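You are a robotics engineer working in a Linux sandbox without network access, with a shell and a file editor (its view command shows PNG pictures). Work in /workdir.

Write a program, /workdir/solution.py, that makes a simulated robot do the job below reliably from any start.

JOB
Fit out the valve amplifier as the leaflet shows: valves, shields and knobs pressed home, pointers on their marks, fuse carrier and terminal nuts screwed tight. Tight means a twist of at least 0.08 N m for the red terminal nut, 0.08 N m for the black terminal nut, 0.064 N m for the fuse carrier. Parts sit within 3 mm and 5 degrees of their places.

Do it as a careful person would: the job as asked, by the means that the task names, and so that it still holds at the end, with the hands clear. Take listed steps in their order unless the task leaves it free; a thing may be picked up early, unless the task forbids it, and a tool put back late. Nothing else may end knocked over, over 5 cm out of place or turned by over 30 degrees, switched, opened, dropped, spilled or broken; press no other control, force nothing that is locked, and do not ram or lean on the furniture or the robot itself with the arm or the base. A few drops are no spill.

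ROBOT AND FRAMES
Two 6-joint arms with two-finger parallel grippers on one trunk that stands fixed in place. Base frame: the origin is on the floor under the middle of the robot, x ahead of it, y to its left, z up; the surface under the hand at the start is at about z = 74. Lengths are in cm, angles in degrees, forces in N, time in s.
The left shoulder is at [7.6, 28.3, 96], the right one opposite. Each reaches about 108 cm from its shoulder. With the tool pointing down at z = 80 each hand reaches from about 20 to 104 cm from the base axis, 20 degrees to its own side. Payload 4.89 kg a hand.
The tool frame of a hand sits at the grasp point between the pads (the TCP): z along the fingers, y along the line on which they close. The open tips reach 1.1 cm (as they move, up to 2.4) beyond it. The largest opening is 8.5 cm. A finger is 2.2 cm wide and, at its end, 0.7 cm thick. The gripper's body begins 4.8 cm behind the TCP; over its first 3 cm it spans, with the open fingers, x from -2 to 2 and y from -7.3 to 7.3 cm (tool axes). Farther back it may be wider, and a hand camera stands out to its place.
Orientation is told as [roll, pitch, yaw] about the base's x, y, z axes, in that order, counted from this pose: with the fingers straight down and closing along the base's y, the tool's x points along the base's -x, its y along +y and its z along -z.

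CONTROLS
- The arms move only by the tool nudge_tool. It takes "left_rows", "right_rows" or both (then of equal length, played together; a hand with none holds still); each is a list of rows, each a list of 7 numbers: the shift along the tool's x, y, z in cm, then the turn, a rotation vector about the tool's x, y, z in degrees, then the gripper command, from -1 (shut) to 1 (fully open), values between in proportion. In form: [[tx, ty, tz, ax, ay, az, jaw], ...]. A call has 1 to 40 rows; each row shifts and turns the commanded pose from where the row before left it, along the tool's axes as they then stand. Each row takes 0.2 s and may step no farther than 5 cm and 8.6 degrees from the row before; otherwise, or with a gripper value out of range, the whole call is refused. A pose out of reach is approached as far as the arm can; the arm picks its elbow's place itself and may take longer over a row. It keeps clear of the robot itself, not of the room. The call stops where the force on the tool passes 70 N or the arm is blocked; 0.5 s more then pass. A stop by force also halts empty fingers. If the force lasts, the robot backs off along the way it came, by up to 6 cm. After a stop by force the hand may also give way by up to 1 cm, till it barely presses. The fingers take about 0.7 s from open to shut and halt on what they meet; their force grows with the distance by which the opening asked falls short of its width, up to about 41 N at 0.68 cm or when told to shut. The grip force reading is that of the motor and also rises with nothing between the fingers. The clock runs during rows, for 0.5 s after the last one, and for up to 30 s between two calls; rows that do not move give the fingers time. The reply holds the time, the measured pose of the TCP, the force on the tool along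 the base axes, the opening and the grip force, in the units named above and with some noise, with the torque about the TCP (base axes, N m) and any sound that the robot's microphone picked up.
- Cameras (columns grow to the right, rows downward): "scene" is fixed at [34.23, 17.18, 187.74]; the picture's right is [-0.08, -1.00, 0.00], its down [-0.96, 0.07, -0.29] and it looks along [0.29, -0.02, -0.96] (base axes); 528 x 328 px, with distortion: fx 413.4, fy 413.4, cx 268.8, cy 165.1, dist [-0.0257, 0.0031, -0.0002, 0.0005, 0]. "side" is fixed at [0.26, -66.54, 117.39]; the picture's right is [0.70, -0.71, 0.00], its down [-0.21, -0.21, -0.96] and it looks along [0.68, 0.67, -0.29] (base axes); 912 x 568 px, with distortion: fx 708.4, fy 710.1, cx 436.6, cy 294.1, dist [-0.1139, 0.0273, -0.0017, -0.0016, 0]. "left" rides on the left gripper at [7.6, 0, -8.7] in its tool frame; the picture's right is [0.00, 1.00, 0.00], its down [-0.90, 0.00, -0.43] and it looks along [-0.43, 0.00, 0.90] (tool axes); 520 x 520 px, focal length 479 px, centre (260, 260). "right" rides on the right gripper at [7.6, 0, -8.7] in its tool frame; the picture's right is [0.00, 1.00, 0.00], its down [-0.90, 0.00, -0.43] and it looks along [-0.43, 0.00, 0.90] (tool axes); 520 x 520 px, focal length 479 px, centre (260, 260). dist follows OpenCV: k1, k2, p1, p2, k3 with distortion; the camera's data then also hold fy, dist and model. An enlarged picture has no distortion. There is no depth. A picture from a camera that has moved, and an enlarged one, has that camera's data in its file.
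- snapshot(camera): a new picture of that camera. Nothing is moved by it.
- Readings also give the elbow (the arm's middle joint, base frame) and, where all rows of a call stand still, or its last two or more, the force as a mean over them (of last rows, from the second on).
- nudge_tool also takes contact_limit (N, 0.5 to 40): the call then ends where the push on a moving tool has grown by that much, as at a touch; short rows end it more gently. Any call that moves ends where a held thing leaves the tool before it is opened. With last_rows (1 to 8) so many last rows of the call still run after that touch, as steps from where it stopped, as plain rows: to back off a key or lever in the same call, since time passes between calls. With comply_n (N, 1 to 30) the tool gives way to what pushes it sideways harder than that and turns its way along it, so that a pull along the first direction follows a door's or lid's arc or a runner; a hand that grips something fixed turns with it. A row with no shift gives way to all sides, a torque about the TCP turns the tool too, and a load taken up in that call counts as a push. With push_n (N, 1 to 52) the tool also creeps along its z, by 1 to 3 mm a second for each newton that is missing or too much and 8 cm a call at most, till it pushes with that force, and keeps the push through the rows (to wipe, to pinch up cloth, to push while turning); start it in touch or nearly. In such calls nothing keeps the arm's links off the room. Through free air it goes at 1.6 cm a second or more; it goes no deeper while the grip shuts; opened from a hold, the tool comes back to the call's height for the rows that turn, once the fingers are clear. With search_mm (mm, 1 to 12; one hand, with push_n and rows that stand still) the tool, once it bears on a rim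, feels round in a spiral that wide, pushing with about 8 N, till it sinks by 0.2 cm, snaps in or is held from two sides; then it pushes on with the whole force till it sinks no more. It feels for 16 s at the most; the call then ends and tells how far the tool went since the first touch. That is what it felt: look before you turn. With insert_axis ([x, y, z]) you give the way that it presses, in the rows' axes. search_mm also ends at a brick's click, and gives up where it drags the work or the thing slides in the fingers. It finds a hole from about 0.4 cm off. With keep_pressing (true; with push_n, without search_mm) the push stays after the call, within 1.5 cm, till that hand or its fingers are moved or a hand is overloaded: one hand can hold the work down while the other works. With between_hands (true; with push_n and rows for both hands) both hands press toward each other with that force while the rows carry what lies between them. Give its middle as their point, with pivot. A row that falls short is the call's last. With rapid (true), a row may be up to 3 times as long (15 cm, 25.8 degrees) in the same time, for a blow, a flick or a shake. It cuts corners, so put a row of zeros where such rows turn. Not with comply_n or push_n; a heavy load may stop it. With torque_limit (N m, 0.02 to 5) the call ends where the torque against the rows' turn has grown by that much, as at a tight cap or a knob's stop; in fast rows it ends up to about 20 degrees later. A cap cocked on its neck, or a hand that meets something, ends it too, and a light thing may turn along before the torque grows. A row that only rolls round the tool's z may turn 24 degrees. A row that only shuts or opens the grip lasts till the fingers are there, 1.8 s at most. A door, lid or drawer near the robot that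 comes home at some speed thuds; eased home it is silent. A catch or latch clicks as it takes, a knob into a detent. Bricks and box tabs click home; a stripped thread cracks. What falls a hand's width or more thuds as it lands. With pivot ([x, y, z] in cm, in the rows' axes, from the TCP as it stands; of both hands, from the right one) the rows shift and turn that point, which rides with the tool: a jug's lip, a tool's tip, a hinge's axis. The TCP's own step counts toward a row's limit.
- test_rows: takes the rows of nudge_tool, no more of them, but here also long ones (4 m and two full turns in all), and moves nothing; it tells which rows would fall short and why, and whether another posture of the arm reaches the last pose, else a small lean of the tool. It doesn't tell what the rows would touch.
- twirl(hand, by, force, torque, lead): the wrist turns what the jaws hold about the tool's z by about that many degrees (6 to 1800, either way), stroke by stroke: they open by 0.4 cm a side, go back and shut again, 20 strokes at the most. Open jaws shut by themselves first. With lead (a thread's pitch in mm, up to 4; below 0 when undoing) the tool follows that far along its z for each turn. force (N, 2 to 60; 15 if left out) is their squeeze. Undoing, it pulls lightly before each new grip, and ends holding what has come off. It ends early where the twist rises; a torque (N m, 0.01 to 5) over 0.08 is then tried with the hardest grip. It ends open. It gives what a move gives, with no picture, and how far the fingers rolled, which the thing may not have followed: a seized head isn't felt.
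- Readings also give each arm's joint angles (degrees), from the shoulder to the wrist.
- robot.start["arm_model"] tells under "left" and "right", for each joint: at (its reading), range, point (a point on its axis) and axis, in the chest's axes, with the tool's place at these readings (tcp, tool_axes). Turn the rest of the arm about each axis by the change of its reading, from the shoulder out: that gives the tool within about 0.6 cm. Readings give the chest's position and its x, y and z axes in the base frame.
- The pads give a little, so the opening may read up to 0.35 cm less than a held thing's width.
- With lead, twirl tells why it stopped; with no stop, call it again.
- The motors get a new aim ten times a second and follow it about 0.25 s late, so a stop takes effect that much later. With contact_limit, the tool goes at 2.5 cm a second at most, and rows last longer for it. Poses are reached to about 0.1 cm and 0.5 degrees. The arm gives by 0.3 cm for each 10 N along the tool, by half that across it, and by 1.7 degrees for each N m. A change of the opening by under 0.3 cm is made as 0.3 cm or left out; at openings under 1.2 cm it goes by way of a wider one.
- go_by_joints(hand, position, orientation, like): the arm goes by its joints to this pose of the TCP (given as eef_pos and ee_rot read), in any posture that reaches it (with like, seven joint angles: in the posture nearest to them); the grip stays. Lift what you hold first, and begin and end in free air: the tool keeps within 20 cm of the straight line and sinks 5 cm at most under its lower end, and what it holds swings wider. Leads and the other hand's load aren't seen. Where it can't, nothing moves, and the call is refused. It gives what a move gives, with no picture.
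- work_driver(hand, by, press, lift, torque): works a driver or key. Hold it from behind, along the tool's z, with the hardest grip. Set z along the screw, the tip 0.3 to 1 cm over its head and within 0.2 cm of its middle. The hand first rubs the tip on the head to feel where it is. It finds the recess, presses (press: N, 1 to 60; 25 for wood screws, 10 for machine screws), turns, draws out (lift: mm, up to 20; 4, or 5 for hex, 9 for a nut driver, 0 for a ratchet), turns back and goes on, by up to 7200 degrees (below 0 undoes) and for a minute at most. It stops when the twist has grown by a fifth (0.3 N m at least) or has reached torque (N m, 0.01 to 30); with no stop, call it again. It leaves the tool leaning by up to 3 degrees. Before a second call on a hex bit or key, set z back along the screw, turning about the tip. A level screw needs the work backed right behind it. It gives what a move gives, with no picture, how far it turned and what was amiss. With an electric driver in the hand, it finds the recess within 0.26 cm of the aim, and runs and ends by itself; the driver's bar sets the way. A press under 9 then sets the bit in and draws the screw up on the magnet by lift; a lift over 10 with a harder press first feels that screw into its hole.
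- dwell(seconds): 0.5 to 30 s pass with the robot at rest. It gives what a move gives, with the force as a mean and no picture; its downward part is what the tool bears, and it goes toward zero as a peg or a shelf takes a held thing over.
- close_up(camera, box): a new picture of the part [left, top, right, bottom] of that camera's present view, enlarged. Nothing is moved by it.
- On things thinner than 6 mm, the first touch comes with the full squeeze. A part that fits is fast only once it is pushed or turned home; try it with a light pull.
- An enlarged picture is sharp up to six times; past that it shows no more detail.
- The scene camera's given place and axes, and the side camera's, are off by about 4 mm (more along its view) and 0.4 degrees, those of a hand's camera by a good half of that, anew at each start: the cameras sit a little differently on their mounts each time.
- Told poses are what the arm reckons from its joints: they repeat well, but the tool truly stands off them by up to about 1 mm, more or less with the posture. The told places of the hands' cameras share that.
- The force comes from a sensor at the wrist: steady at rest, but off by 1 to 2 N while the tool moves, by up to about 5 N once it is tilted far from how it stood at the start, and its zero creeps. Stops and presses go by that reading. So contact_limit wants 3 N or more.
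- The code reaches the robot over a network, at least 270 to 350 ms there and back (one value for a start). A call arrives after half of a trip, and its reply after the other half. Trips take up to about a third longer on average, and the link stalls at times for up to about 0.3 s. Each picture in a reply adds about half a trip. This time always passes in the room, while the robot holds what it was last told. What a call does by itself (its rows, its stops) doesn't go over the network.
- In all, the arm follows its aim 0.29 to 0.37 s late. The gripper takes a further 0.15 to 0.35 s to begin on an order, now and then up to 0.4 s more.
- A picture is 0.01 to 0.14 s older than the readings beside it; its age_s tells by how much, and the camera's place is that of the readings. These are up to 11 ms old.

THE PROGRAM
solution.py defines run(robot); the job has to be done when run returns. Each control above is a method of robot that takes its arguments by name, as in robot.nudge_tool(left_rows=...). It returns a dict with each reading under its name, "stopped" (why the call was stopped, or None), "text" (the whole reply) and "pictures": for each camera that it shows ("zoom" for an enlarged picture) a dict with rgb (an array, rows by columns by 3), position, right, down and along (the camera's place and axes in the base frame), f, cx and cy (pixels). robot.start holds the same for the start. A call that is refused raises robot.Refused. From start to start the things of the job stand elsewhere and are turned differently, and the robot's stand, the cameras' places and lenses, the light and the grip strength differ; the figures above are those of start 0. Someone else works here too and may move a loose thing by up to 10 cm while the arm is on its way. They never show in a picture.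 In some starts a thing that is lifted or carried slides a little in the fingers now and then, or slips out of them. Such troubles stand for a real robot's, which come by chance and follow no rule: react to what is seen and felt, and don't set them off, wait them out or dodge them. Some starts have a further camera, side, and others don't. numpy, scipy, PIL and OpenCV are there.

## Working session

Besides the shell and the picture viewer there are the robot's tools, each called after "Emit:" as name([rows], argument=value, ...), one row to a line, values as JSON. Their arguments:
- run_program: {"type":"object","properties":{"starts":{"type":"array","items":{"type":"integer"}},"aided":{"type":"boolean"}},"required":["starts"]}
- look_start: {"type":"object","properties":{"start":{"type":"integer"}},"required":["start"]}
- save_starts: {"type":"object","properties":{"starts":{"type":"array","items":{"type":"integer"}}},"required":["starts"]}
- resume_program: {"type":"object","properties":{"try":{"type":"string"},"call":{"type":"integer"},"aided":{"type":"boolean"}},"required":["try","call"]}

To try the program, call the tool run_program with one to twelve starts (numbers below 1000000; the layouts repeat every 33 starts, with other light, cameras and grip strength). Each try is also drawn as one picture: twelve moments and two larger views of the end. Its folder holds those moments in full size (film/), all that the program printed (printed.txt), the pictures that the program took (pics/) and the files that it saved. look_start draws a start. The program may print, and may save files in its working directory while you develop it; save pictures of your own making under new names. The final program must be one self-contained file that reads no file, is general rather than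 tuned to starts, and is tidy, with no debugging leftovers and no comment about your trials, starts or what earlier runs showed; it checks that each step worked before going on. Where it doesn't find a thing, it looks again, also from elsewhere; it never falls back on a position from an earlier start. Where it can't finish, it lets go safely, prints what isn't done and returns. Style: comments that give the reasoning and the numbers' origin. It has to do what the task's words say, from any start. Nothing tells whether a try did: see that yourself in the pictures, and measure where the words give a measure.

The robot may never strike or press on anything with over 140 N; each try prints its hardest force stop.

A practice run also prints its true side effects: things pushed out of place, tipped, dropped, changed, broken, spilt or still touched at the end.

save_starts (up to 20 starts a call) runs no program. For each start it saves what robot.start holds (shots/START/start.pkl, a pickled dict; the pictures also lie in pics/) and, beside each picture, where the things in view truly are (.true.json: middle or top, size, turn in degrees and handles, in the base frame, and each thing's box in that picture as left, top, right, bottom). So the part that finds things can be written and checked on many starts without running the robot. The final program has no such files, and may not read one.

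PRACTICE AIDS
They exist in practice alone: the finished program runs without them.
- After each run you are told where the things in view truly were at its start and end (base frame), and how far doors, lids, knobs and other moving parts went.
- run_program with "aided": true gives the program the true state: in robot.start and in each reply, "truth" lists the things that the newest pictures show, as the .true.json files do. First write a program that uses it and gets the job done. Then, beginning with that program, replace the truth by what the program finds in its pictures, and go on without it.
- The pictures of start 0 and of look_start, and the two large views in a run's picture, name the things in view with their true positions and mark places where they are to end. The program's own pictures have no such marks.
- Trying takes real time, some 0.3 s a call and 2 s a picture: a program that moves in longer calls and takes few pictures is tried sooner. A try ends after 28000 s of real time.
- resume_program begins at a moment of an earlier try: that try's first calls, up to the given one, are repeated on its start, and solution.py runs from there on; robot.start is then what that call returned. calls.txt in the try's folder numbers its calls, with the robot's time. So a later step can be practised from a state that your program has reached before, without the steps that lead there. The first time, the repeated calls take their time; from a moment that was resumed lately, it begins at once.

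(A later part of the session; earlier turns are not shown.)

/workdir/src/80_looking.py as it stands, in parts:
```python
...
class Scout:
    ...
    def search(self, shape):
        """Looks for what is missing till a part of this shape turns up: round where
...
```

```bash
cd /workdir; cat > dev/st.py <<'EOF'
import sys,re,glob,numpy as np
res={}
for f in sorted(glob.glob('/workdir/runs/'+sys.argv[1]+'/notes.txt')):
    for l in open(f):
        if '] ==' in l: h=l.split('==')[1].split('->')[0].strip(); continue
        if ' plan ' in l and 'slant' in l: sl=re.search(r'slant (\S+)',l)[1]
        m=re.search(r'in_hand\((\d)\) foot \[(.*?)\].*turn \[(.*?)\] edges (.*)',l)
        if m:
            p=np.array(m[2].split(),float); t=np.array(m[3].split(),float)
            if m[1]=='1': one=(p,t)
            else:
                a=np.radians(float(sl)); d=p-one[0]
                res.setdefault(h,[]).append(f"{f.split('/')[-2][-2:]} s{sl} x{d[0]*np.cos(a)-d[2]*np.sin(a):+.2f} y{d[1]:+.2f} p{t[1]-one[1][1]:+.1f} e{m[4].split()[1][:-1]}")
for k,v in res.items(): print(k,' | '.join(v))
EOF
python dev/st.py '017_*'; grep -h -c "side NONE" runs/017_*/notes.txt; for s in 70 81 84; do grep -h -A22 "X valve shield" runs/017_start$s/notes.txt | grep -E "X valve|on_seat|push_n': 49" | cut -c1-170; done
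```

```text
0 red terminal nut 67 s45 x-0.06 y+0.01 p+0.1 e0.77 | 81 s0 x+0.00 y+0.01 p+0.0 e0.76
1 black terminal nut 67 s15 x+0.00 y+0.03 p-0.1 e0.76 | 70 s45 x+0.04 y-0.01 p-0.6 e0.71
2 fuse carrier 67 s60 x-0.07 y+0.00 p+0.2 e0.85 | 70 s45 x-0.01 y-0.02 p+0.2 e0.7 | 81 s45 x-0.10 y+0.03 p+0.5 e0.57 | 84 s60 x-0.01 y+0.00 p+2.1 e0.73
3 pointer knob 67 s0 x-0.01 y+0.00 p+0.5 e0.74 | 70 s0 x+0.06 y+0.00 p+1.2 e0.8 | 81 s0 x-0.01 y+0.00 p+0.3 e0.85 | 84 s0 x-0.05 y+0.00 p+0.6 e0.78
4 pointer knob 67 s0 x-0.03 y+0.00 p-0.5 e0.84 | 70 s0 x+0.04 y+0.01 p+0.1 e0.88 | 81 s0 x+0.02 y+0.00 p+0.4 e0.77 | 84 s0 x+0.03 y+0.01 p-0.8 e0.55
5 pointer knob 67 s0 x-0.05 y+0.00 p-0.5 e0.86 | 70 s0 x+0.03 y-0.01 p+1.1 e0.87 | 81 s0 x+0.05 y+0.00 p+1.2 e0.85
6 small valve 67 s0 x+0.02 y+0.02 p+0.3 e0.58 | 70 s0 x+0.09 y+0.00 p+1.7 e0.49 | 81 s0 x-0.06 y+0.02 p-0.7 e0.55 | 84 s0 x+0.04 y+0.00 p-0.1 e0.56
7 small valve 67 s0 x+0.04 y+0.02 p+0.5 e0.56 | 70 s0 x+0.13 y+0.04 p+0.7 e0.49 | 81 s0 x-0.05 y-0.04 p+0.0 e0.49 | 84 s0 x+0.01 y+0.00 p+0.0 e0.59
8 valve shield 70 s60 x-0.04 y+0.00 p-0.3 e0.77 | 81 s30 x-0.03 y+0.00 p+0.3 e0.62 | 84 s30 x+0.06 y-0.00 p+0.3 e0.37
9 valve shield 70 s60 x+0.01 y-0.02 p+0.0 e0.81 | 81 s30 x+0.01 y+0.00 p+0.2 e0.65 | 84 s60 x+0.03 y+0.00 p+1.7 e0.7
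10 rectifier valve 70 s60 x+0.05 y-0.01 p+0.6 e0.51 | 81 s0 x-0.04 y+0.00 p+0.1 e0.72 | 84 s45 x-0.01 y-0.02 p+0.3 e0.43
11 power valve 70 s60 x+0.07 y-0.01 p-0.1 e0.64 | 81 s45 x-0.18 y+0.00 p-2.7 e0.68 | 84 s0 x+0.04 y+0.01 p+0.0 e0.69
12 power valve 70 s45 x-0.02 y-0.04 p-0.2 e0.67 | 81 s45 x-0.01 y+0.00 p-0.2 e0.66 | 84 s45 x-0.02 y-0.01 p-0.3 e0.67
13 power valve 81 s60 x+0.16 y-0.01 p+2.4 e0.66 | 84 s45 x-0.86 y-0.06 p-2.4 e0.71
14 power valve 81 s45 x-0.05 y-0.01 p-0.1 e0.68 | 84 s60 x+0.02 y-0.01 p-0.2 e0.57
0
1
1
3
[308 t1180] X valve shield L60 travel 5.55 None feel:4.69(+0.08,-0.06) 6:4.69(+0.06,-0.05) 10:4.69(+0.06,-0.05) 15:4.70(+0.07,-0.06) 30:4.86(+0.18,-0.08)
[311 t1184]   on_seat(1) [ 0.05 -0.02  0.08] tilt [-2.1  0.1] yaw 0.1 edges 0.77 bare 0.22
[317 t1201]     . nudge r {'push_n': 49} [66.06  6.83 88.49] F [-8.3 -4.7 49.1] w 0.0 heard: snap
[320 t1205]   on_seat(1) [-0.   -0.01 -0.05] tilt [-0.1 -0. ] yaw 0.1 edges 0.63 bare 0.23
[338 t1259] X valve shield L60 travel 5.55 None feel:5.46(+0.01,-0.02) 30:5.65(-0.00,-0.02)S
[341 t1264]   on_seat(1) [ 0.06  0.02 -0.04] tilt [-3.5 -1. ] yaw -0.1 edges 0.67 bare 0.18
[371 t1348]   on_seat(1) [ 0.05 -0.01  0.11] tilt [-0.8 -0.6] yaw 0.0 edges 0.73 bare 0.30
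[378 t1363]   on_seat(3) [ 0.   -0.01  0.03] tilt [0. 0.] yaw 0.1 edges 0.67 bare 0.23
[324 t1235] X valve shield L30 travel 5.55 None feel:4.73(-0.10,-0.00) 6:4.74(-0.12,+0.02) 10:4.74(-0.13,-0.00) 15:4.72(-0.14,+0.01) 30:4.74(-0.16,-0.00)
[327 t1240]   on_seat(1) [-0.08 -0.    0.8 ] tilt [-2.1 -0. ] yaw -0.0 edges 0.76 bare 0.13
[334 t1262]     . nudge r {'push_n': 49} [70.8   6.72 89.24] F [-9.7 -5.5 49.1] w 0.0 
[337 t1266]   on_seat(1) [-0.03  0.02  0.67] tilt [-2.   0.7] yaw 0.0 edges 0.63 bare 0.20
[340 t1276]   on_seat(2) [-0.07 -0.01  0.75] tilt [-2.1  0.8] yaw 0.0 edges 0.66 bare 0.16
[342 t1280]   on_seat(3) [-0.1   0.    0.79] tilt [-2.   0.7] yaw 0.0 edges 0.67 bare 0.15
[348 t1301]     . nudge r {'push_n': 49} [70.72  7.09 89.18] F [-12.2   0.9  48.4] w 0.0 
[351 t1305]   on_seat(1) [ 0.03 -0.02 -0.02] tilt [0.4 0.1] yaw -0.0 edges 0.57 bare 0.27
[375 t1372] X valve shield L30 travel 5.55 None feel:4.74(-0.12,+0.07) 6:4.74(-0.11,+0.07) 10:4.73(-0.10,+0.07) 15:4.74(-0.12,+0.09) 30:4.80(-0.15,+0.11)
[378 t1376]   on_seat(1) [-0.08  0.03  0.83] tilt [-2.4  0.8] yaw 0.1 edges 0.76 bare 0.23
[384 t1391]     . nudge r {'push_n': 49} [70.73  1.71 89.22] F [-12.9   2.1  49.3] w 0.0 
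[387 t1394]   on_seat(1) [0.   0.04 0.53] tilt [-2.3  3.7] yaw 0.1 edges 0.68 bare 0.16
[390 t1405]   on_seat(2) [-0.03  0.03  0.66] tilt [-2.6  3.4] yaw 0.1 edges 0.67 bare 0.23
[392 t1409]   on_seat(3) [-0.05  0.05  0.71] tilt [-2.5  3.3] yaw 0.1 edges 0.68 bare 0.18
[398 t1430]     . nudge r {'push_n': 49} [70.82  1.76 88.37] F [-8.1 -3.8 49. ] w 0.0 heard: snap
[401 t1434]   on_seat(1) [-0.01 -0.01 -0.04] tilt [ 0.2 -0. ] yaw -0.0 edges 0.61 bare 0.30
[330 t1240] X valve shield L30 travel 5.55 None feel:4.72(-0.16,+0.02) 6:4.72(-0.14,+0.02) 10:4.72(-0.15,+0.03) 15:4.73(-0.16,+0.02) 30:4.75(-0.16,+0.01)
[333 t1244]   on_seat(1) [ 0.05 -0.02  0.04] tilt [-0.3  0.1] yaw -0.1 edges 0.81 bare 0.13
[339 t1266]     . nudge r {'push_n': 49} [71.38 11.8  88.67] F [-7.4 -6.1 48.9] w 0.0 heard: snap
[342 t1269]   on_seat(1) [-0.01 -0.01 -0.08] tilt [-0.2 -0.3] yaw -0.1 edges 0.63 bare 0.24
[366 t1334] X valve shield L58 travel 5.55 None feel:4.78(-0.06,+0.02) 6:4.81(-0.10,+0.01) 10:4.83(-0.10,+0.03) 15:4.83(-0.12,+0.02) 30:5.04(-0.23,+0.05)
[369 t1338]   on_seat(1) [0.03 0.   0.69] tilt [-5.4  2.1] yaw 0.2 edges 0.82 bare 0.18
[375 t1354]     . nudge r {'push_n': 49} [70.81  6.73 89.52] F [-7.  -3.4 48.8] w 0.0 
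[378 t1358]   on_seat(1) [-0.03  0.06  0.5 ] tilt [-4.8  2.2] yaw 0.1 edges 0.65 bare 0.10
[381 t1368]   on_seat(2) [-0.1   0.03  0.68] tilt [-4.9  2. ] yaw 0.1 edges 0.66 bare 0.12
[383 t1372]   on_seat(3) [-0.13  0.05  0.73] tilt [-4.8  2. ] yaw 0.1 edges 0.67 bare 0.12
[389 t1394]     . nudge r {'push_n': 49} [70.54  7.   89.4 ] F [-10.    3.3  45.6] w 0.0 
[392 t1397]   on_seat(1) [ 0.01 -0.   -0.02] tilt [-1.   0.8] yaw -0.1 edges 0.57 bare 0.28
```

```bash
cd /workdir; ls; ls src dev; wc -l src/*; ls tries 2>/dev/null | tail -20
```

```text
dev
pics
runs
shots
solution.py
src
start0
view
dev:
D.py
R.py
S.py
ba.py
ba2.pkl
ba2.py
ba3.py
ba4.py
bare.py
build.py
c1.py
c2.py
cache
cached.py
cal005.pkl
chain.py
cl2.py
cl3.py
cloth.py
cmd.py
col.pkl
drift.py
dry.py
e1.py
e10.py
e2.py
e3.py
e4.py
e5.py
e6.py
e7.py
e7data.py
e8.py
e9.py
ed.py
fake.py
felt.py
fi.py
g.py
ih.py
ih2.py
ins.py
io_.py
kin.py
lab.py
labels.pkl
lib0.py
lib1.py
log.py
m.py
mk7.py
mont.py
moved.py
moved2.py
n.py
o1.py
o10.py
o11.py
o12.py
o13.py
o2.py
o3.py
o4.py
o5.py
o6.py
o7.py
o8.py
o9.py
obs.py
off.py
opt.py
p1.py
p2.py
q1.py
q2.py
q3.py
q4.py
q5.py
r1.py
r2.py
r3.py
r4.py
r5.py
r6.py
scan.py
selfc.py
src_v1
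src_v2
st.py
summ.py
t1.py
t2.py
t3.py
t4.py
t5.py
t6.py
t_lean.py
t_rec.py
tilt.py
truth.py
v.py
wo.py

src:
10_geometry.py
20_robot.py
30_shapes.py
40_bench.py
50_views.py
55_colours.py
60_finding.py
65_parts.py
70_arms.py
75_plans.py
80_looking.py
85_handling.py
90_job.py
   201 src/10_geometry.py
   133 src/20_robot.py
   156 src/30_shapes.py
   181 src/40_bench.py
   173 src/50_views.py
    54 src/55_colours.py
   197 src/60_finding.py
   327 src/65_parts.py
   272 src/70_arms.py
   279 src/75_plans.py
   236 src/80_looking.py
   175 src/85_handling.py
   139 src/90_job.py
  2523 total
```

```bash
cd /workdir; cat src/10_geometry.py src/20_robot.py src/30_shapes.py
```

```text
from collections import namedtuple
from contextlib import suppress
from dataclasses import dataclass, field, replace
from functools import lru_cache
import itertools

import cv2
import numpy as np
from scipy import ndimage
from scipy.spatial.transform import Rotation

# ----------------------------------------------------------------------------
# Geometry (cm and degrees throughout)
# ----------------------------------------------------------------------------

X, Y, UP = np.eye(3)
HANDS = ("left", "right")
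SIDE = {"left": 1.0, "right": -1.0}

# A pose is a position p and a matrix R whose columns are the frame's axes.
# Most functions also take stacks of them.
Pose = namedtuple("Pose", "p R")
IDENTITY = Pose(np.zeros(3), np.eye(3))


class Trouble(Exception):
    """A step did not work; the message says what was seen or felt."""


def unit(v):
    v = np.asarray(v, float)
    return v / np.maximum(np.linalg.norm(v, axis=-1, keepdims=True), 1e-12)


def length(v):
    return np.linalg.norm(v, axis=-1)


def dot(a, b):
    return np.sum(a * b, axis=-1)


def turn(rotation_vector):
    return Rotation.from_rotvec(rotation_vector, degrees=True).as_matrix()


def turn_between(Ra, Rb):
    """The rotation vector from axes Ra to axes Rb, along the axes Ra."""
    return Rotation.from_matrix(np.swapaxes(Ra, -1, -2) @ Rb).as_rotvec(degrees=True)


def angle(a, b):
    return np.degrees(np.arccos(np.clip(dot(unit(a), unit(b)), -1, 1)))


def heading(degrees):
    a = np.radians(degrees)
    return np.stack([np.cos(a), np.sin(a), np.zeros_like(a)], -1)


def bearing(v):
    return np.degrees(np.arctan2(v[..., 1], v[..., 0]))


def wrap(degrees):
    return (degrees + 180) % 360 - 180


def axes_about(z, hint=UP):
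    """Axes with this z, and with x as near to the hint as it can be."""
    x = hint - dot(hint, z)[..., None] * z
    spare = X - z[..., :1] * z
    x = unit(np.where(length(x)[..., None] > 1e-3, x, spare))
    return np.stack([x, np.cross(z, x), z], -1)


def tool_axes(roll, pitch, yaw):
    """The tool's axes for an orientation as the robot tells it."""
    lean = Rotation.from_euler("xyz", [roll, pitch, yaw], degrees=True).as_matrix()
    return lean @ np.diag([-1.0, 1.0, -1.0])


def place(pose, points):
    """Points given in a frame (or in each of a stack), in the frame's parent."""
    return pose.p[..., None, :] + points @ np.swapaxes(pose.R, -1, -2)


def compose(a, b):
    return Pose(a.p + (a.R @ b.p[..., None])[..., 0], a.R @ b.R)


def inverse(a):
    back = np.swapaxes(a.R, -1, -2)
    return Pose(-(back @ a.p[..., None])[..., 0], back)


def shifted(pose, by):
    return Pose(pose.p + by, pose.R)


def swung(pose, axis, about):
    """The pose turned about a point, the shortest way, till its z is this axis."""
    R = turn(angle(pose.R[:, 2], axis) * unit(np.cross(pose.R[:, 2], axis)))
    return Pose(about + R @ (pose.p - about), R @ pose.R)


def pick_out(poses, index):
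    return Pose(poses.p[index], poses.R[index])


def stack(poses):
    return Pose(np.array([a.p for a in poses]), np.array([a.R for a in poses]))


@dataclass
class Solid:
    """A box, or a cylinder about its z, with its half sizes."""
    pose: Pose
    half: np.ndarray
    round: bool = False
    material: str = None

    def distance(self, points):
        """Signed distance from the surface."""
        q = np.abs((points - self.pose.p) @ self.pose.R)
        if self.round:
            q = [np.hypot(q[..., 0], q[..., 1]) - self.half[0], q[..., 2] - self.half[2]]
        else:
            q = [q[..., k] - self.half[k] for k in range(3)]
        outside = np.sqrt(sum(np.maximum(a, 0) ** 2 for a in q))
        return outside + np.minimum(np.maximum.reduce(q), 0)

    def corners(self):
        return place(self.pose, self.half * np.array(list(itertools.product((-1, 1), repeat=3))))

    def entry(self, eye, rays):
        """At what multiple of its length each ray from the eye meets this solid."""
        o = (eye - self.pose.p) @ self.pose.R
        d = rays @ self.pose.R
        d = np.where(np.abs(d) < 1e-9, 1e-9, d)
        a, b = (-self.half - o) / d, (self.half - o) / d
        enter, leave = np.minimum(a, b).max(-1), np.maximum(a, b).min(-1)
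        if self.round:
            dd = d[..., 0] ** 2 + d[..., 1] ** 2
            middle = -(d[..., 0] * o[0] + d[..., 1] * o[1]) / dd
            square = middle ** 2 - (o[0] ** 2 + o[1] ** 2 - self.half[0] ** 2) / dd
            half_chord = np.sqrt(np.maximum(square, 0))
            enter = np.maximum(enter, middle - half_chord)
            leave = np.minimum(leave, middle + half_chord)
        return np.where((enter < leave) & (leave > 0), enter, np.inf)


class Heap:
    """A soft thing, given by the 1 cm cubes that it fills."""

    def __init__(self, frame, corner, filled):
        self.frame, self.corner = frame, corner
        self.field = ndimage.distance_transform_edt(~filled) - ndimage.distance_transform_edt(filled)
        self.field -= 0.5 * np.sign(self.field)
        ends = box(frame, *np.column_stack([corner, corner + filled.shape]))
        self.pose, self.half = ends.pose, ends.half

    def distance(self, points):
        cells = (points - self.frame.p) @ self.frame.R - self.corner
        return ndimage.map_coordinates(self.field, cells.T, order=1, mode="nearest")


def box(frame, xs, ys, zs, material=None):
    low, high = np.array([xs, ys, zs], float).T
    return Solid(Pose(place(frame, (low + high)[None] / 2)[0], frame.R), (high - low) / 2,
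                 material=material)


def cylinder(frame, x, y, radius, zs):
    solid = box(frame, (x - radius, x + radius), (y - radius, y + radius), zs)
    return replace(solid, round=True)


def clearance(solids, centres, radii):
    """Per row of spheres, the least gap to any solid (3 cm counts as far)."""
    gap = np.full(centres.shape[:-1], 3.0)
    flat = centres.reshape(-1, 3)
    radii = np.broadcast_to(radii, gap.shape).ravel()
    gap = gap.ravel()
    for solid in solids:
        extent = np.abs(solid.pose.R) @ solid.half + 3.0
        near = np.nonzero(np.abs(flat[:, 2] - solid.pose.p[2]) < extent[2] + radii)[0]
        for k in (0, 1):
            near = near[np.abs(flat[near, k] - solid.pose.p[k]) < extent[k] + radii[near]]
        if len(near):
            gap[near] = np.minimum(gap[near], solid.distance(flat[near]) - radii[near])
    return gap.reshape(centres.shape[:-1]).min(-1)


def hidden(solids, eye, points):
    behind = np.zeros(points.shape[:-1], bool)
    for solid in solids:
        behind |= solid.entry(eye, points - eye) < 1
    return behind


# ----------------------------------------------------------------------------
# The robot's shape and kinematics
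# ----------------------------------------------------------------------------

# Link lengths, read off robot.start["arm_model"] with all joints at zero. The
# right arm is the mirror image of the left.
SHOULDER = np.array([6.0, 42.0, 96.0])
UPPER_ARM, FOREARM, WRIST_SIDE, WRIST_LINK, WRIST_TO_TCP = 42.5, 39.2, 13.4, 10.0, 24.2
# The joints' ranges less a few degrees. The elbow stays bent and the fifth joint
# away from 0 and 180, where the arm is singular.
JOINT_LOW = np.array([-165, -90, 9, -60, 22, -171])
JOINT_HIGH = np.array([165, 107, 158, 267, 158, 171])

FULL_OPENING = 8.5
# The hand camera in the tool frame; its axes are right, down and along.
CAMERA = Pose(np.array([7.6, 0, -8.7]),
              np.array([[0, -0.9025, -0.4307], [1, 0, 0], [0, -0.4307, 0.9025]]))
PAD_HALF_WIDTH, PAD_LENGTH, PAD_THICKNESS = 1.1, 3.75, 0.7

Posture = namedtuple("Posture", "joints slack elbow wrist_1 wrist_2 across link")


def posture(hand, pose):
    """Inverse kinematics, elbow up. `slack` is the angle left to the nearest
    joint limit: below zero the pose is out of reach."""
    mirror = np.array([1, SIDE[hand], 1])
    x, z = pose.R[..., 0] * mirror, pose.R[..., 2] * mirror
    wrist_2 = pose.p * mirror - WRIST_TO_TCP * z - SHOULDER
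    rho = np.maximum(length(wrist_2[..., :2]), WRIST_SIDE + 1e-6)
    swing = bearing(wrist_2) + np.degrees(np.arcsin(WRIST_SIDE / rho))
    out, across = heading(swing), heading(swing + 90)
    link = unit(np.cross(z, across))
    wrist_1 = wrist_2 - WRIST_LINK * link
    r, h = dot(wrist_1, out), wrist_1[..., 2]
    cosine = (r * r + h * h - UPPER_ARM ** 2 - FOREARM ** 2) / (2 * UPPER_ARM * FOREARM)
    bend = np.arccos(np.clip(cosine, -1, 1))
    lift = np.arctan2(r, h) - np.arctan2(FOREARM * np.sin(bend),
                                         UPPER_ARM + FOREARM * np.cos(bend))
    joints = np.degrees(np.stack([
        -np.radians(swing), lift, bend,
        lift + bend - np.arctan2(-link[..., 2], dot(link, out)),
        np.arccos(np.clip(-dot(z, across), -1, 1)),
        np.arctan2(dot(x, np.cross(z, link)), -dot(x, link))], -1))
    slack = np.minimum(joints - JOINT_LOW, JOINT_HIGH - joints).min(-1)
    # With its broad side to the wrist, the gripper meets that 17 degrees sooner.
    slack = np.minimum(slack, JOINT_HIGH[4] - 17 * np.sin(np.radians(joints[..., 5])) ** 2 - joints[..., 4])
    elbow = UPPER_ARM * (np.sin(lift)[..., None] * out + np.cos(lift)[..., None] * UP)
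    return Posture(joints, slack, *[(a + SHOULDER) * mirror for a in (elbow, wrist_1, wrist_2)],
                   across * mirror, link * mirror)


def tool_pose(hand, joints):
    """Forward kinematics, the inverse of `posture`."""
    mirror = np.array([1, SIDE[hand], 1])
    out, across = heading(-joints[..., 0]), heading(90 - joints[..., 0])
    _, lift, bend, q4, q5, q6 = np.radians(np.moveaxis(joints, -1, 0))[..., None]
    link = np.cos(lift + bend - q4) * out - np.sin(lift + bend - q4) * UP
    z = np.sin(q5) * np.cross(across, link) - np.cos(q5) * across
    x = np.sin(q6) * np.cross(z, link) - np.cos(q6) * link
    p = SHOULDER - WRIST_SIDE * across + WRIST_LINK * link + WRIST_TO_TCP * z
    for reach, lean in ((UPPER_ARM, lift), (FOREARM, lift + bend)):
        p = p + reach * (np.sin(lean) * out + np.cos(lean) * UP)
    x, z = x * mirror, z * mirror
    return Pose(p * mirror, np.stack([x, np.cross(z, x), z], -1))


def arm_spheres(hand, pose):
    """Spheres round the elbow, forearm and wrist housings: centres and radii."""
    a = posture(hand, pose)
    forearm_end = a.wrist_1 + (WRIST_SIDE - 0.7) * a.across
    centres = [a.elbow + k * (forearm_end - a.elbow) for k in np.linspace(0, 1, 6)]
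    centres += [a.wrist_1 + 5 * a.across, a.wrist_1, a.wrist_1 - 2 * a.link, a.wrist_2,
                a.wrist_2 - 2 * pose.R[..., 2]]
    return np.stack(centres, -2), np.array([7.5, 5.5, 5, 5, 5, 5.5, 5, 5, 5, 5, 5])


def tip_reach(opening):
    """How far the tips reach beyond the TCP: the fingers swing on 5.7 cm links,
    from 1.1 cm when open to 2.4 cm when nearly shut."""
    sideways = 3.72 - (FULL_OPENING - opening) / 2
    return np.sqrt(5.7 ** 2 - sideways ** 2) - 3.24


def hand_spheres(opening):
    """Spheres that fill the hand, in the tool frame: centres and radii. The
    sizes are the data sheet's, and the rest is taken from a side view."""
    y, tip = opening / 2, tip_reach(opening)
    finger = [(x, y + t, tip, 0) for x in (-1.05, 1.05) for t in (0, PAD_THICKNESS)]
    finger += [(x, y + 0.35, tip - d, 0.35) for x in (-0.75, 0, 0.75) for d in (0.35, 1.1)]
    finger += [(x, y + 0.35, tip - d, 0.35) for x in (-0.75, 0.75) for d in (1.9, 2.7, 3.4)]
    finger += [(x, y + 0.95, tip - d, 0.38) for x in (-0.55, 0.55) for d in (0.95, 2, 3)]
    for x in (-0.9, 0.9):
        finger += [(x, y + 0.9, tip - 4.5, 0.85), (x, y + 2.0, tip - 4.9, 0.8),
                   (x, y / 2 + 4.0, tip - 6.9, 1.0), (x, y / 4 + 5.3, tip - 9.2, 1.1),
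                   (x, y / 2 + 1.1, tip - 6.8, 0.9)]
    body = [(x, side, -6.0, 1.2) for x in (-0.8, 0.8) for side in (-1.2, 1.2)]
    # The gripper's base is 10.5 cm across from 8 cm behind the TCP on.
    body += [(4.35 * np.cos(a), 4.35 * np.sin(a), -8.9, 0.95) for a in np.arange(16) * np.pi / 8]
    body += [(0, 0, -13, 5.3), (0, 0, -17, 4.5), (0, 0, -20, 4.0)]
    body += [(6.2, 0, -11.4, 1.1), (8.1, -0.4, -9.9, 1.75), (8.1, 0.4, -9.9, 1.75)]
    spheres = np.array(finger + [(x, -side, z, r) for x, side, z, r in finger] + body)
    return spheres[:, :3], spheres[:, 3]


def finger_solids(tool, opening):
    """The fingers as boxes, to tell what they hide from the hand's camera."""
    y, tip = opening / 2, tip_reach(opening)
    solids = []
    for side in (-1, 1):
        for half, near, far, zs in ((1.15, 0.0, 0.75, (tip - 4.0, tip + 0.05)),
                                    (1.05, 0.6, 1.45, (tip - 4.0, tip - 0.5)),
                                    (2.0, -0.1, 3.5, (-9.0, tip - 3.9))):
            solids.append(box(tool, (-half, half), sorted((side * (y + near), side * (y + far))), zs))
    return solids


def rod(start, end, radius):
    frame = Pose(start, axes_about(unit(end - start)))
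    return cylinder(frame, 0, 0, radius, (0, length(end - start)))


def arm_solids(hand, pose, opening):
    """One arm and its hand, as obstacles to the other arm and to its view."""
    a = posture(hand, pose)
    forearm_end = a.wrist_1 + WRIST_SIDE * a.across
    z = pose.R[:, 2]
    return [rod(SHOULDER * [1, SIDE[hand], 1], a.elbow, 9.0),
            rod(a.elbow - 7 * unit(forearm_end - a.elbow), forearm_end, 6.5),
            rod(forearm_end + 5 * a.across, a.wrist_1 - 5 * a.across, 5.5),
            rod(a.wrist_1 - 6 * a.link, a.wrist_2 + 5 * a.link, 5.0),
            rod(a.wrist_2 - 6 * z, pose.p - 8 * z, 5.0),
            box(pose, (-2, 2), (-7, 7), (-9.5, -4.8)),
            box(pose, (2, 10), (-2.2, 2.2), (-12.5, -8))] + finger_solids(pose, opening)
# ----------------------------------------------------------------------------
# What the things look like
# ----------------------------------------------------------------------------

# All parts and their seats are bodies of revolution, described along s, the
# height above their foot. The sizes are measured in enlarged pictures.
Section = namedtuple("Section", "s0 s1 r0 r1 material")
TINTS = ["grey", "dark", "dim", "steel", "red", "brown", "wood", "strange"]


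class Shape:
    """A stack of sections, and the circles (s, r) that show as edges on it.
    Through a valve's glass show its dim anode and the mirror inside its dome."""

    def __init__(self, name, sections, circles, within=()):
        self.name = name
        self.sections = [Section(*a) for a in sections]
        pieces = self.sections + [Section(*a) for a in within]
        self.opaque = [a for a in pieces if a.material not in ("glass", "dome", "pins")]
        self.length = self.sections[-1].s1
        self.radius = max(max(a.r0, a.r1) for a in self.sections)
        self.large, self.stubby = self.length > 6, self.length < 2
        # Edge samples, about 0.45 cm apart: s, r, and the angle round the axis
        # (circles) or the slope and the side (flanks).
        self.circle_points = np.array([
            (s, r, a) for s, r in circles
            for a in np.linspace(-np.pi, np.pi, 4 * max(3, round(3.5 * r)), endpoint=False)])
        self.flank_points = np.array([
            (s0 + k * (s1 - s0), r0 + k * (r1 - r0), (r1 - r0) / (s1 - s0), side)
            for s0, s1, r0, r1, material in pieces if material not in ("pins", "dome", "dim")
            for k in middles(max(2, round((s1 - s0) / 0.45))) for side in (-1, 1)])
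        # Points well inside, and the tint that any picture should have there.
        inside = [(0.8 * r0 * heading(90.0 * k + 360 * share) + (s0 + share * (s1 - s0)) * UP,
                   TINTS.index(material)) for s0, s1, r0, _, material in pieces if material in TINTS
                  for share in middles(max(2, round((s1 - s0) / 0.7))) for k in range(4)]
        self.inside, self.inside_tints = (np.array([a[k] for a in inside]) for k in (0, 1))

    def radius_at(self, s):
        for s0, s1, r0, r1, _ in self.sections:
            if s <= s1:
                break
        return r0 + (r1 - r0) * np.clip((s - s0) / (s1 - s0), 0, 1)

    def edges(self, foot, axis, eye):
        """Points on the edges as seen from the eye, their tangents, and which
        of them the shape does not hide itself. Takes stacks of feet and axes."""
        frame = Pose(foot, axes_about(axis, eye - foot))
        away = np.maximum(dot(eye - foot, frame.R[..., 0]), 1e-3)[..., None]
        above = dot(eye - foot, axis)[..., None]

        s, r, a = self.circle_points.T
        circles = (r * np.cos(a), r * np.sin(a), s, -np.sin(a), np.cos(a), 0, True)
        # A flank is where the surface's tangent plane passes through the eye.
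        s, r, slope, side = self.flank_points.T
        grazing = (r + slope * (above - s)) / away
        cos = np.clip(grazing, -1, 1)
        sin = side * np.sqrt(1 - cos * cos)
        flanks = (r * cos, r * sin, s, slope * cos, slope * sin, 1, np.abs(grazing) < 1)
        size = foot.shape[:-1] + (len(self.circle_points),)
        x, y, z, tx, ty, tz, seen = (
            np.concatenate([np.broadcast_to(a, size), np.broadcast_to(b, cos.shape)], -1)
            for a, b in zip(circles, flanks))

        dx, dz = away - x, above - z
        dz = np.where(np.abs(dz) < 1e-6, 1e-6, dz)
        for s0, s1, r0, r1, _ in self.opaque:
            a, b = (s0 + 0.01 - z) / dz, (s1 - 0.01 - z) / dz
            enter, leave = np.maximum(np.minimum(a, b), 0), np.maximum(a, b)
            t = np.clip((y * y - x * dx) / (dx * dx + y * y), enter, leave)
            radius = r0 + (r1 - r0) * np.clip((z + t * dz - s0) / (s1 - s0), 0, 1)
            inside = np.hypot(x + t * dx, y - t * y) < radius - 0.02
            seen = seen & ~(inside & (leave > enter))
        back = np.swapaxes(frame.R, -1, -2)
        return place(frame, np.stack([x, y, z], -1)), np.stack([tx, ty, tz], -1) @ back, seen


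def middles(count):
    return (np.arange(count) + 0.5) / count


POWER_SOCKET = Shape("socket", [(0, 1.2, 1.77, 1.77, "white")], [(1.2, 1.77), (1.2, 0.98)])
SMALL_SOCKET = Shape("socket", [(0, 0.9, 1.19, 1.19, "white")], [(0.9, 1.19), (0.9, 0.56)])
FUSE_HOLDER = Shape("holder", [(0, 2.2, 0.88, 0.88, "dark")], [(0, 0.88), (2.2, 0.88), (2.2, 0.29)])
POST = Shape("post", [(0, 0.75, 0.97, 0.97, "dark"), (0.75, 2.2, 0.2, 0.2, "steel")],
             [(0, 0.97), (0.75, 0.97), (2.2, 0.2)])
SHAFT = Shape("shaft", [(0, 0.3, 0.5, 0.5, "steel"), (0.3, 1.35, 0.3, 0.3, "steel"),
                        (1.35, 1.6, 0.3, 0.08, "steel")], [(1.6, 0.08)])

POWER_VALVE = Shape(
    "power valve",
    [(0, 1.1, 0.95, 0.95, "pins"), (1.1, 3.35, 1.63, 1.63, "dark"), (3.35, 8.6, 1.45, 1.45, "glass"),
     (8.6, 9.3, 1.45, 1.05, "dome"), (9.3, 9.7, 1.05, 0.3, "dome")],
    [(1.1, 1.63), (3.35, 1.63), (3.98, 1.16), (7.62, 1.16), (8.6, 1.34)],
    [(4.1, 7.5, 0.55, 0.55, "dim"), (8.6, 9.2, 1.34, 0.98, "mirror")])
RECTIFIER = Shape(
    "rectifier valve",
    [(0, 1.1, 0.95, 0.95, "pins"), (1.1, 3.35, 1.63, 1.63, "brown"), (3.35, 6.97, 1.44, 2.09, "glass"),
     (6.97, 8.93, 2.09, 1.5, "glass"), (8.93, 9.9, 1.5, 1.5, "glass"), (9.9, 10.9, 1.5, 0.6, "dome")],
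    [(1.1, 1.63), (3.35, 1.63), (3.98, 1.2), (8.52, 1.2), (9.79, 1.39)],
    [(4.1, 8.4, 0.55, 0.55, "dim"), (9.8, 10.4, 1.39, 0.92, "mirror")])
SMALL_VALVE = Shape(
    "small valve",
    [(0, 0.7, 0.55, 0.55, "pins"), (0.7, 4.5, 1.05, 1.05, "glass"), (4.5, 5.4, 1.05, 0.4, "dome")],
    [(1.0, 1.04), (1.39, 0.85), (4.3, 0.88), (5.4, 0.36)],
    [(1.5, 4.0, 0.45, 0.45, "dim"), (4.5, 5.4, 0.9, 0.36, "mirror")])
SHIELD_HOLE = 0.58
SHIELD = Shape("valve shield", [(0, 6.2, 1.385, 1.385, "steel")],
               [(0, 1.385), (0, 1.245), (6.2, 1.385), (6.2, SHIELD_HOLE)])
POINTER_HEIGHT, POINTER_HALF_WIDTH = 1.85, 0.1
KNOB = Shape("pointer knob", [(0, 1.8, 1.235, 1.235, "dark")], [(0, 1.235), (1.77, 1.195)])
RED_NUT, BLACK_NUT = (
    Shape(name + " terminal nut", [(0, 0.4, 0.7, 0.7, material), (0.4, 1.5, 0.98, 0.98, material)],
          [(0, 0.7), (0, 0.33), (0.4, 0.98), (1.5, 0.98), (1.5, 0.33)])
    for name, material in (("red", "red"), ("black", "dark")))
FUSE_CARRIER = Shape("fuse carrier", [(0, 2.0, 0.265, 0.265, "steel"), (2.0, 3.4, 0.885, 0.885, "grey")],
                     [(0, 0.265), (2.0, 0.885), (3.4, 0.85)])


@dataclass(eq=False)
class Part:
    """A part and its pose: at its foot, z along it, and x along a knob's pointer."""
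    shape: Shape
    pose: Pose
    seat: object = None  # once it stands on it
    fast: bool = False  # once it was heard to snap in, or felt to be tight

    @property
    def axis(self):
        return self.pose.R[:, 2]

    @property
    def middle(self):
        return self.pose.p + self.axis * self.shape.length / 2

    @property
    def top(self):
        return self.pose.p + self.axis * self.shape.length

    def flipped(self):
        return replace(self, pose=Pose(self.top, self.pose.R * [1, -1, -1]))

    def solids(self):
        """Cylinders; a cone is cut into slices that differ by 1.5 mm at most."""
        solids = []
        for s0, s1, r0, r1, _ in self.shape.sections:
            cuts = np.linspace(0, 1, 2 + min(int(abs(r1 - r0) / 0.15), int((s1 - s0) / 0.6)))
            solids += [cylinder(self.pose, 0, 0, r0 + (a + b) / 2 * (r1 - r0),
                                (s0 + a * (s1 - s0), s0 + b * (s1 - s0))) for a, b in zip(cuts, cuts[1:])]
        return solids

    def spheres(self):
        """Small spheres that line its surface."""
        centres = [(min(r0, r1) - 0.25) * heading(a) + s * UP for s0, s1, r0, r1, _ in self.shape.sections
                   for s in np.linspace(s0 + 0.2, s1 - 0.2, 2 + int((s1 - s0) / 1.5))
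                   for a in middles(6) * 360]
        return place(self.pose, np.array(centres)), np.full(len(centres), 0.25)
```

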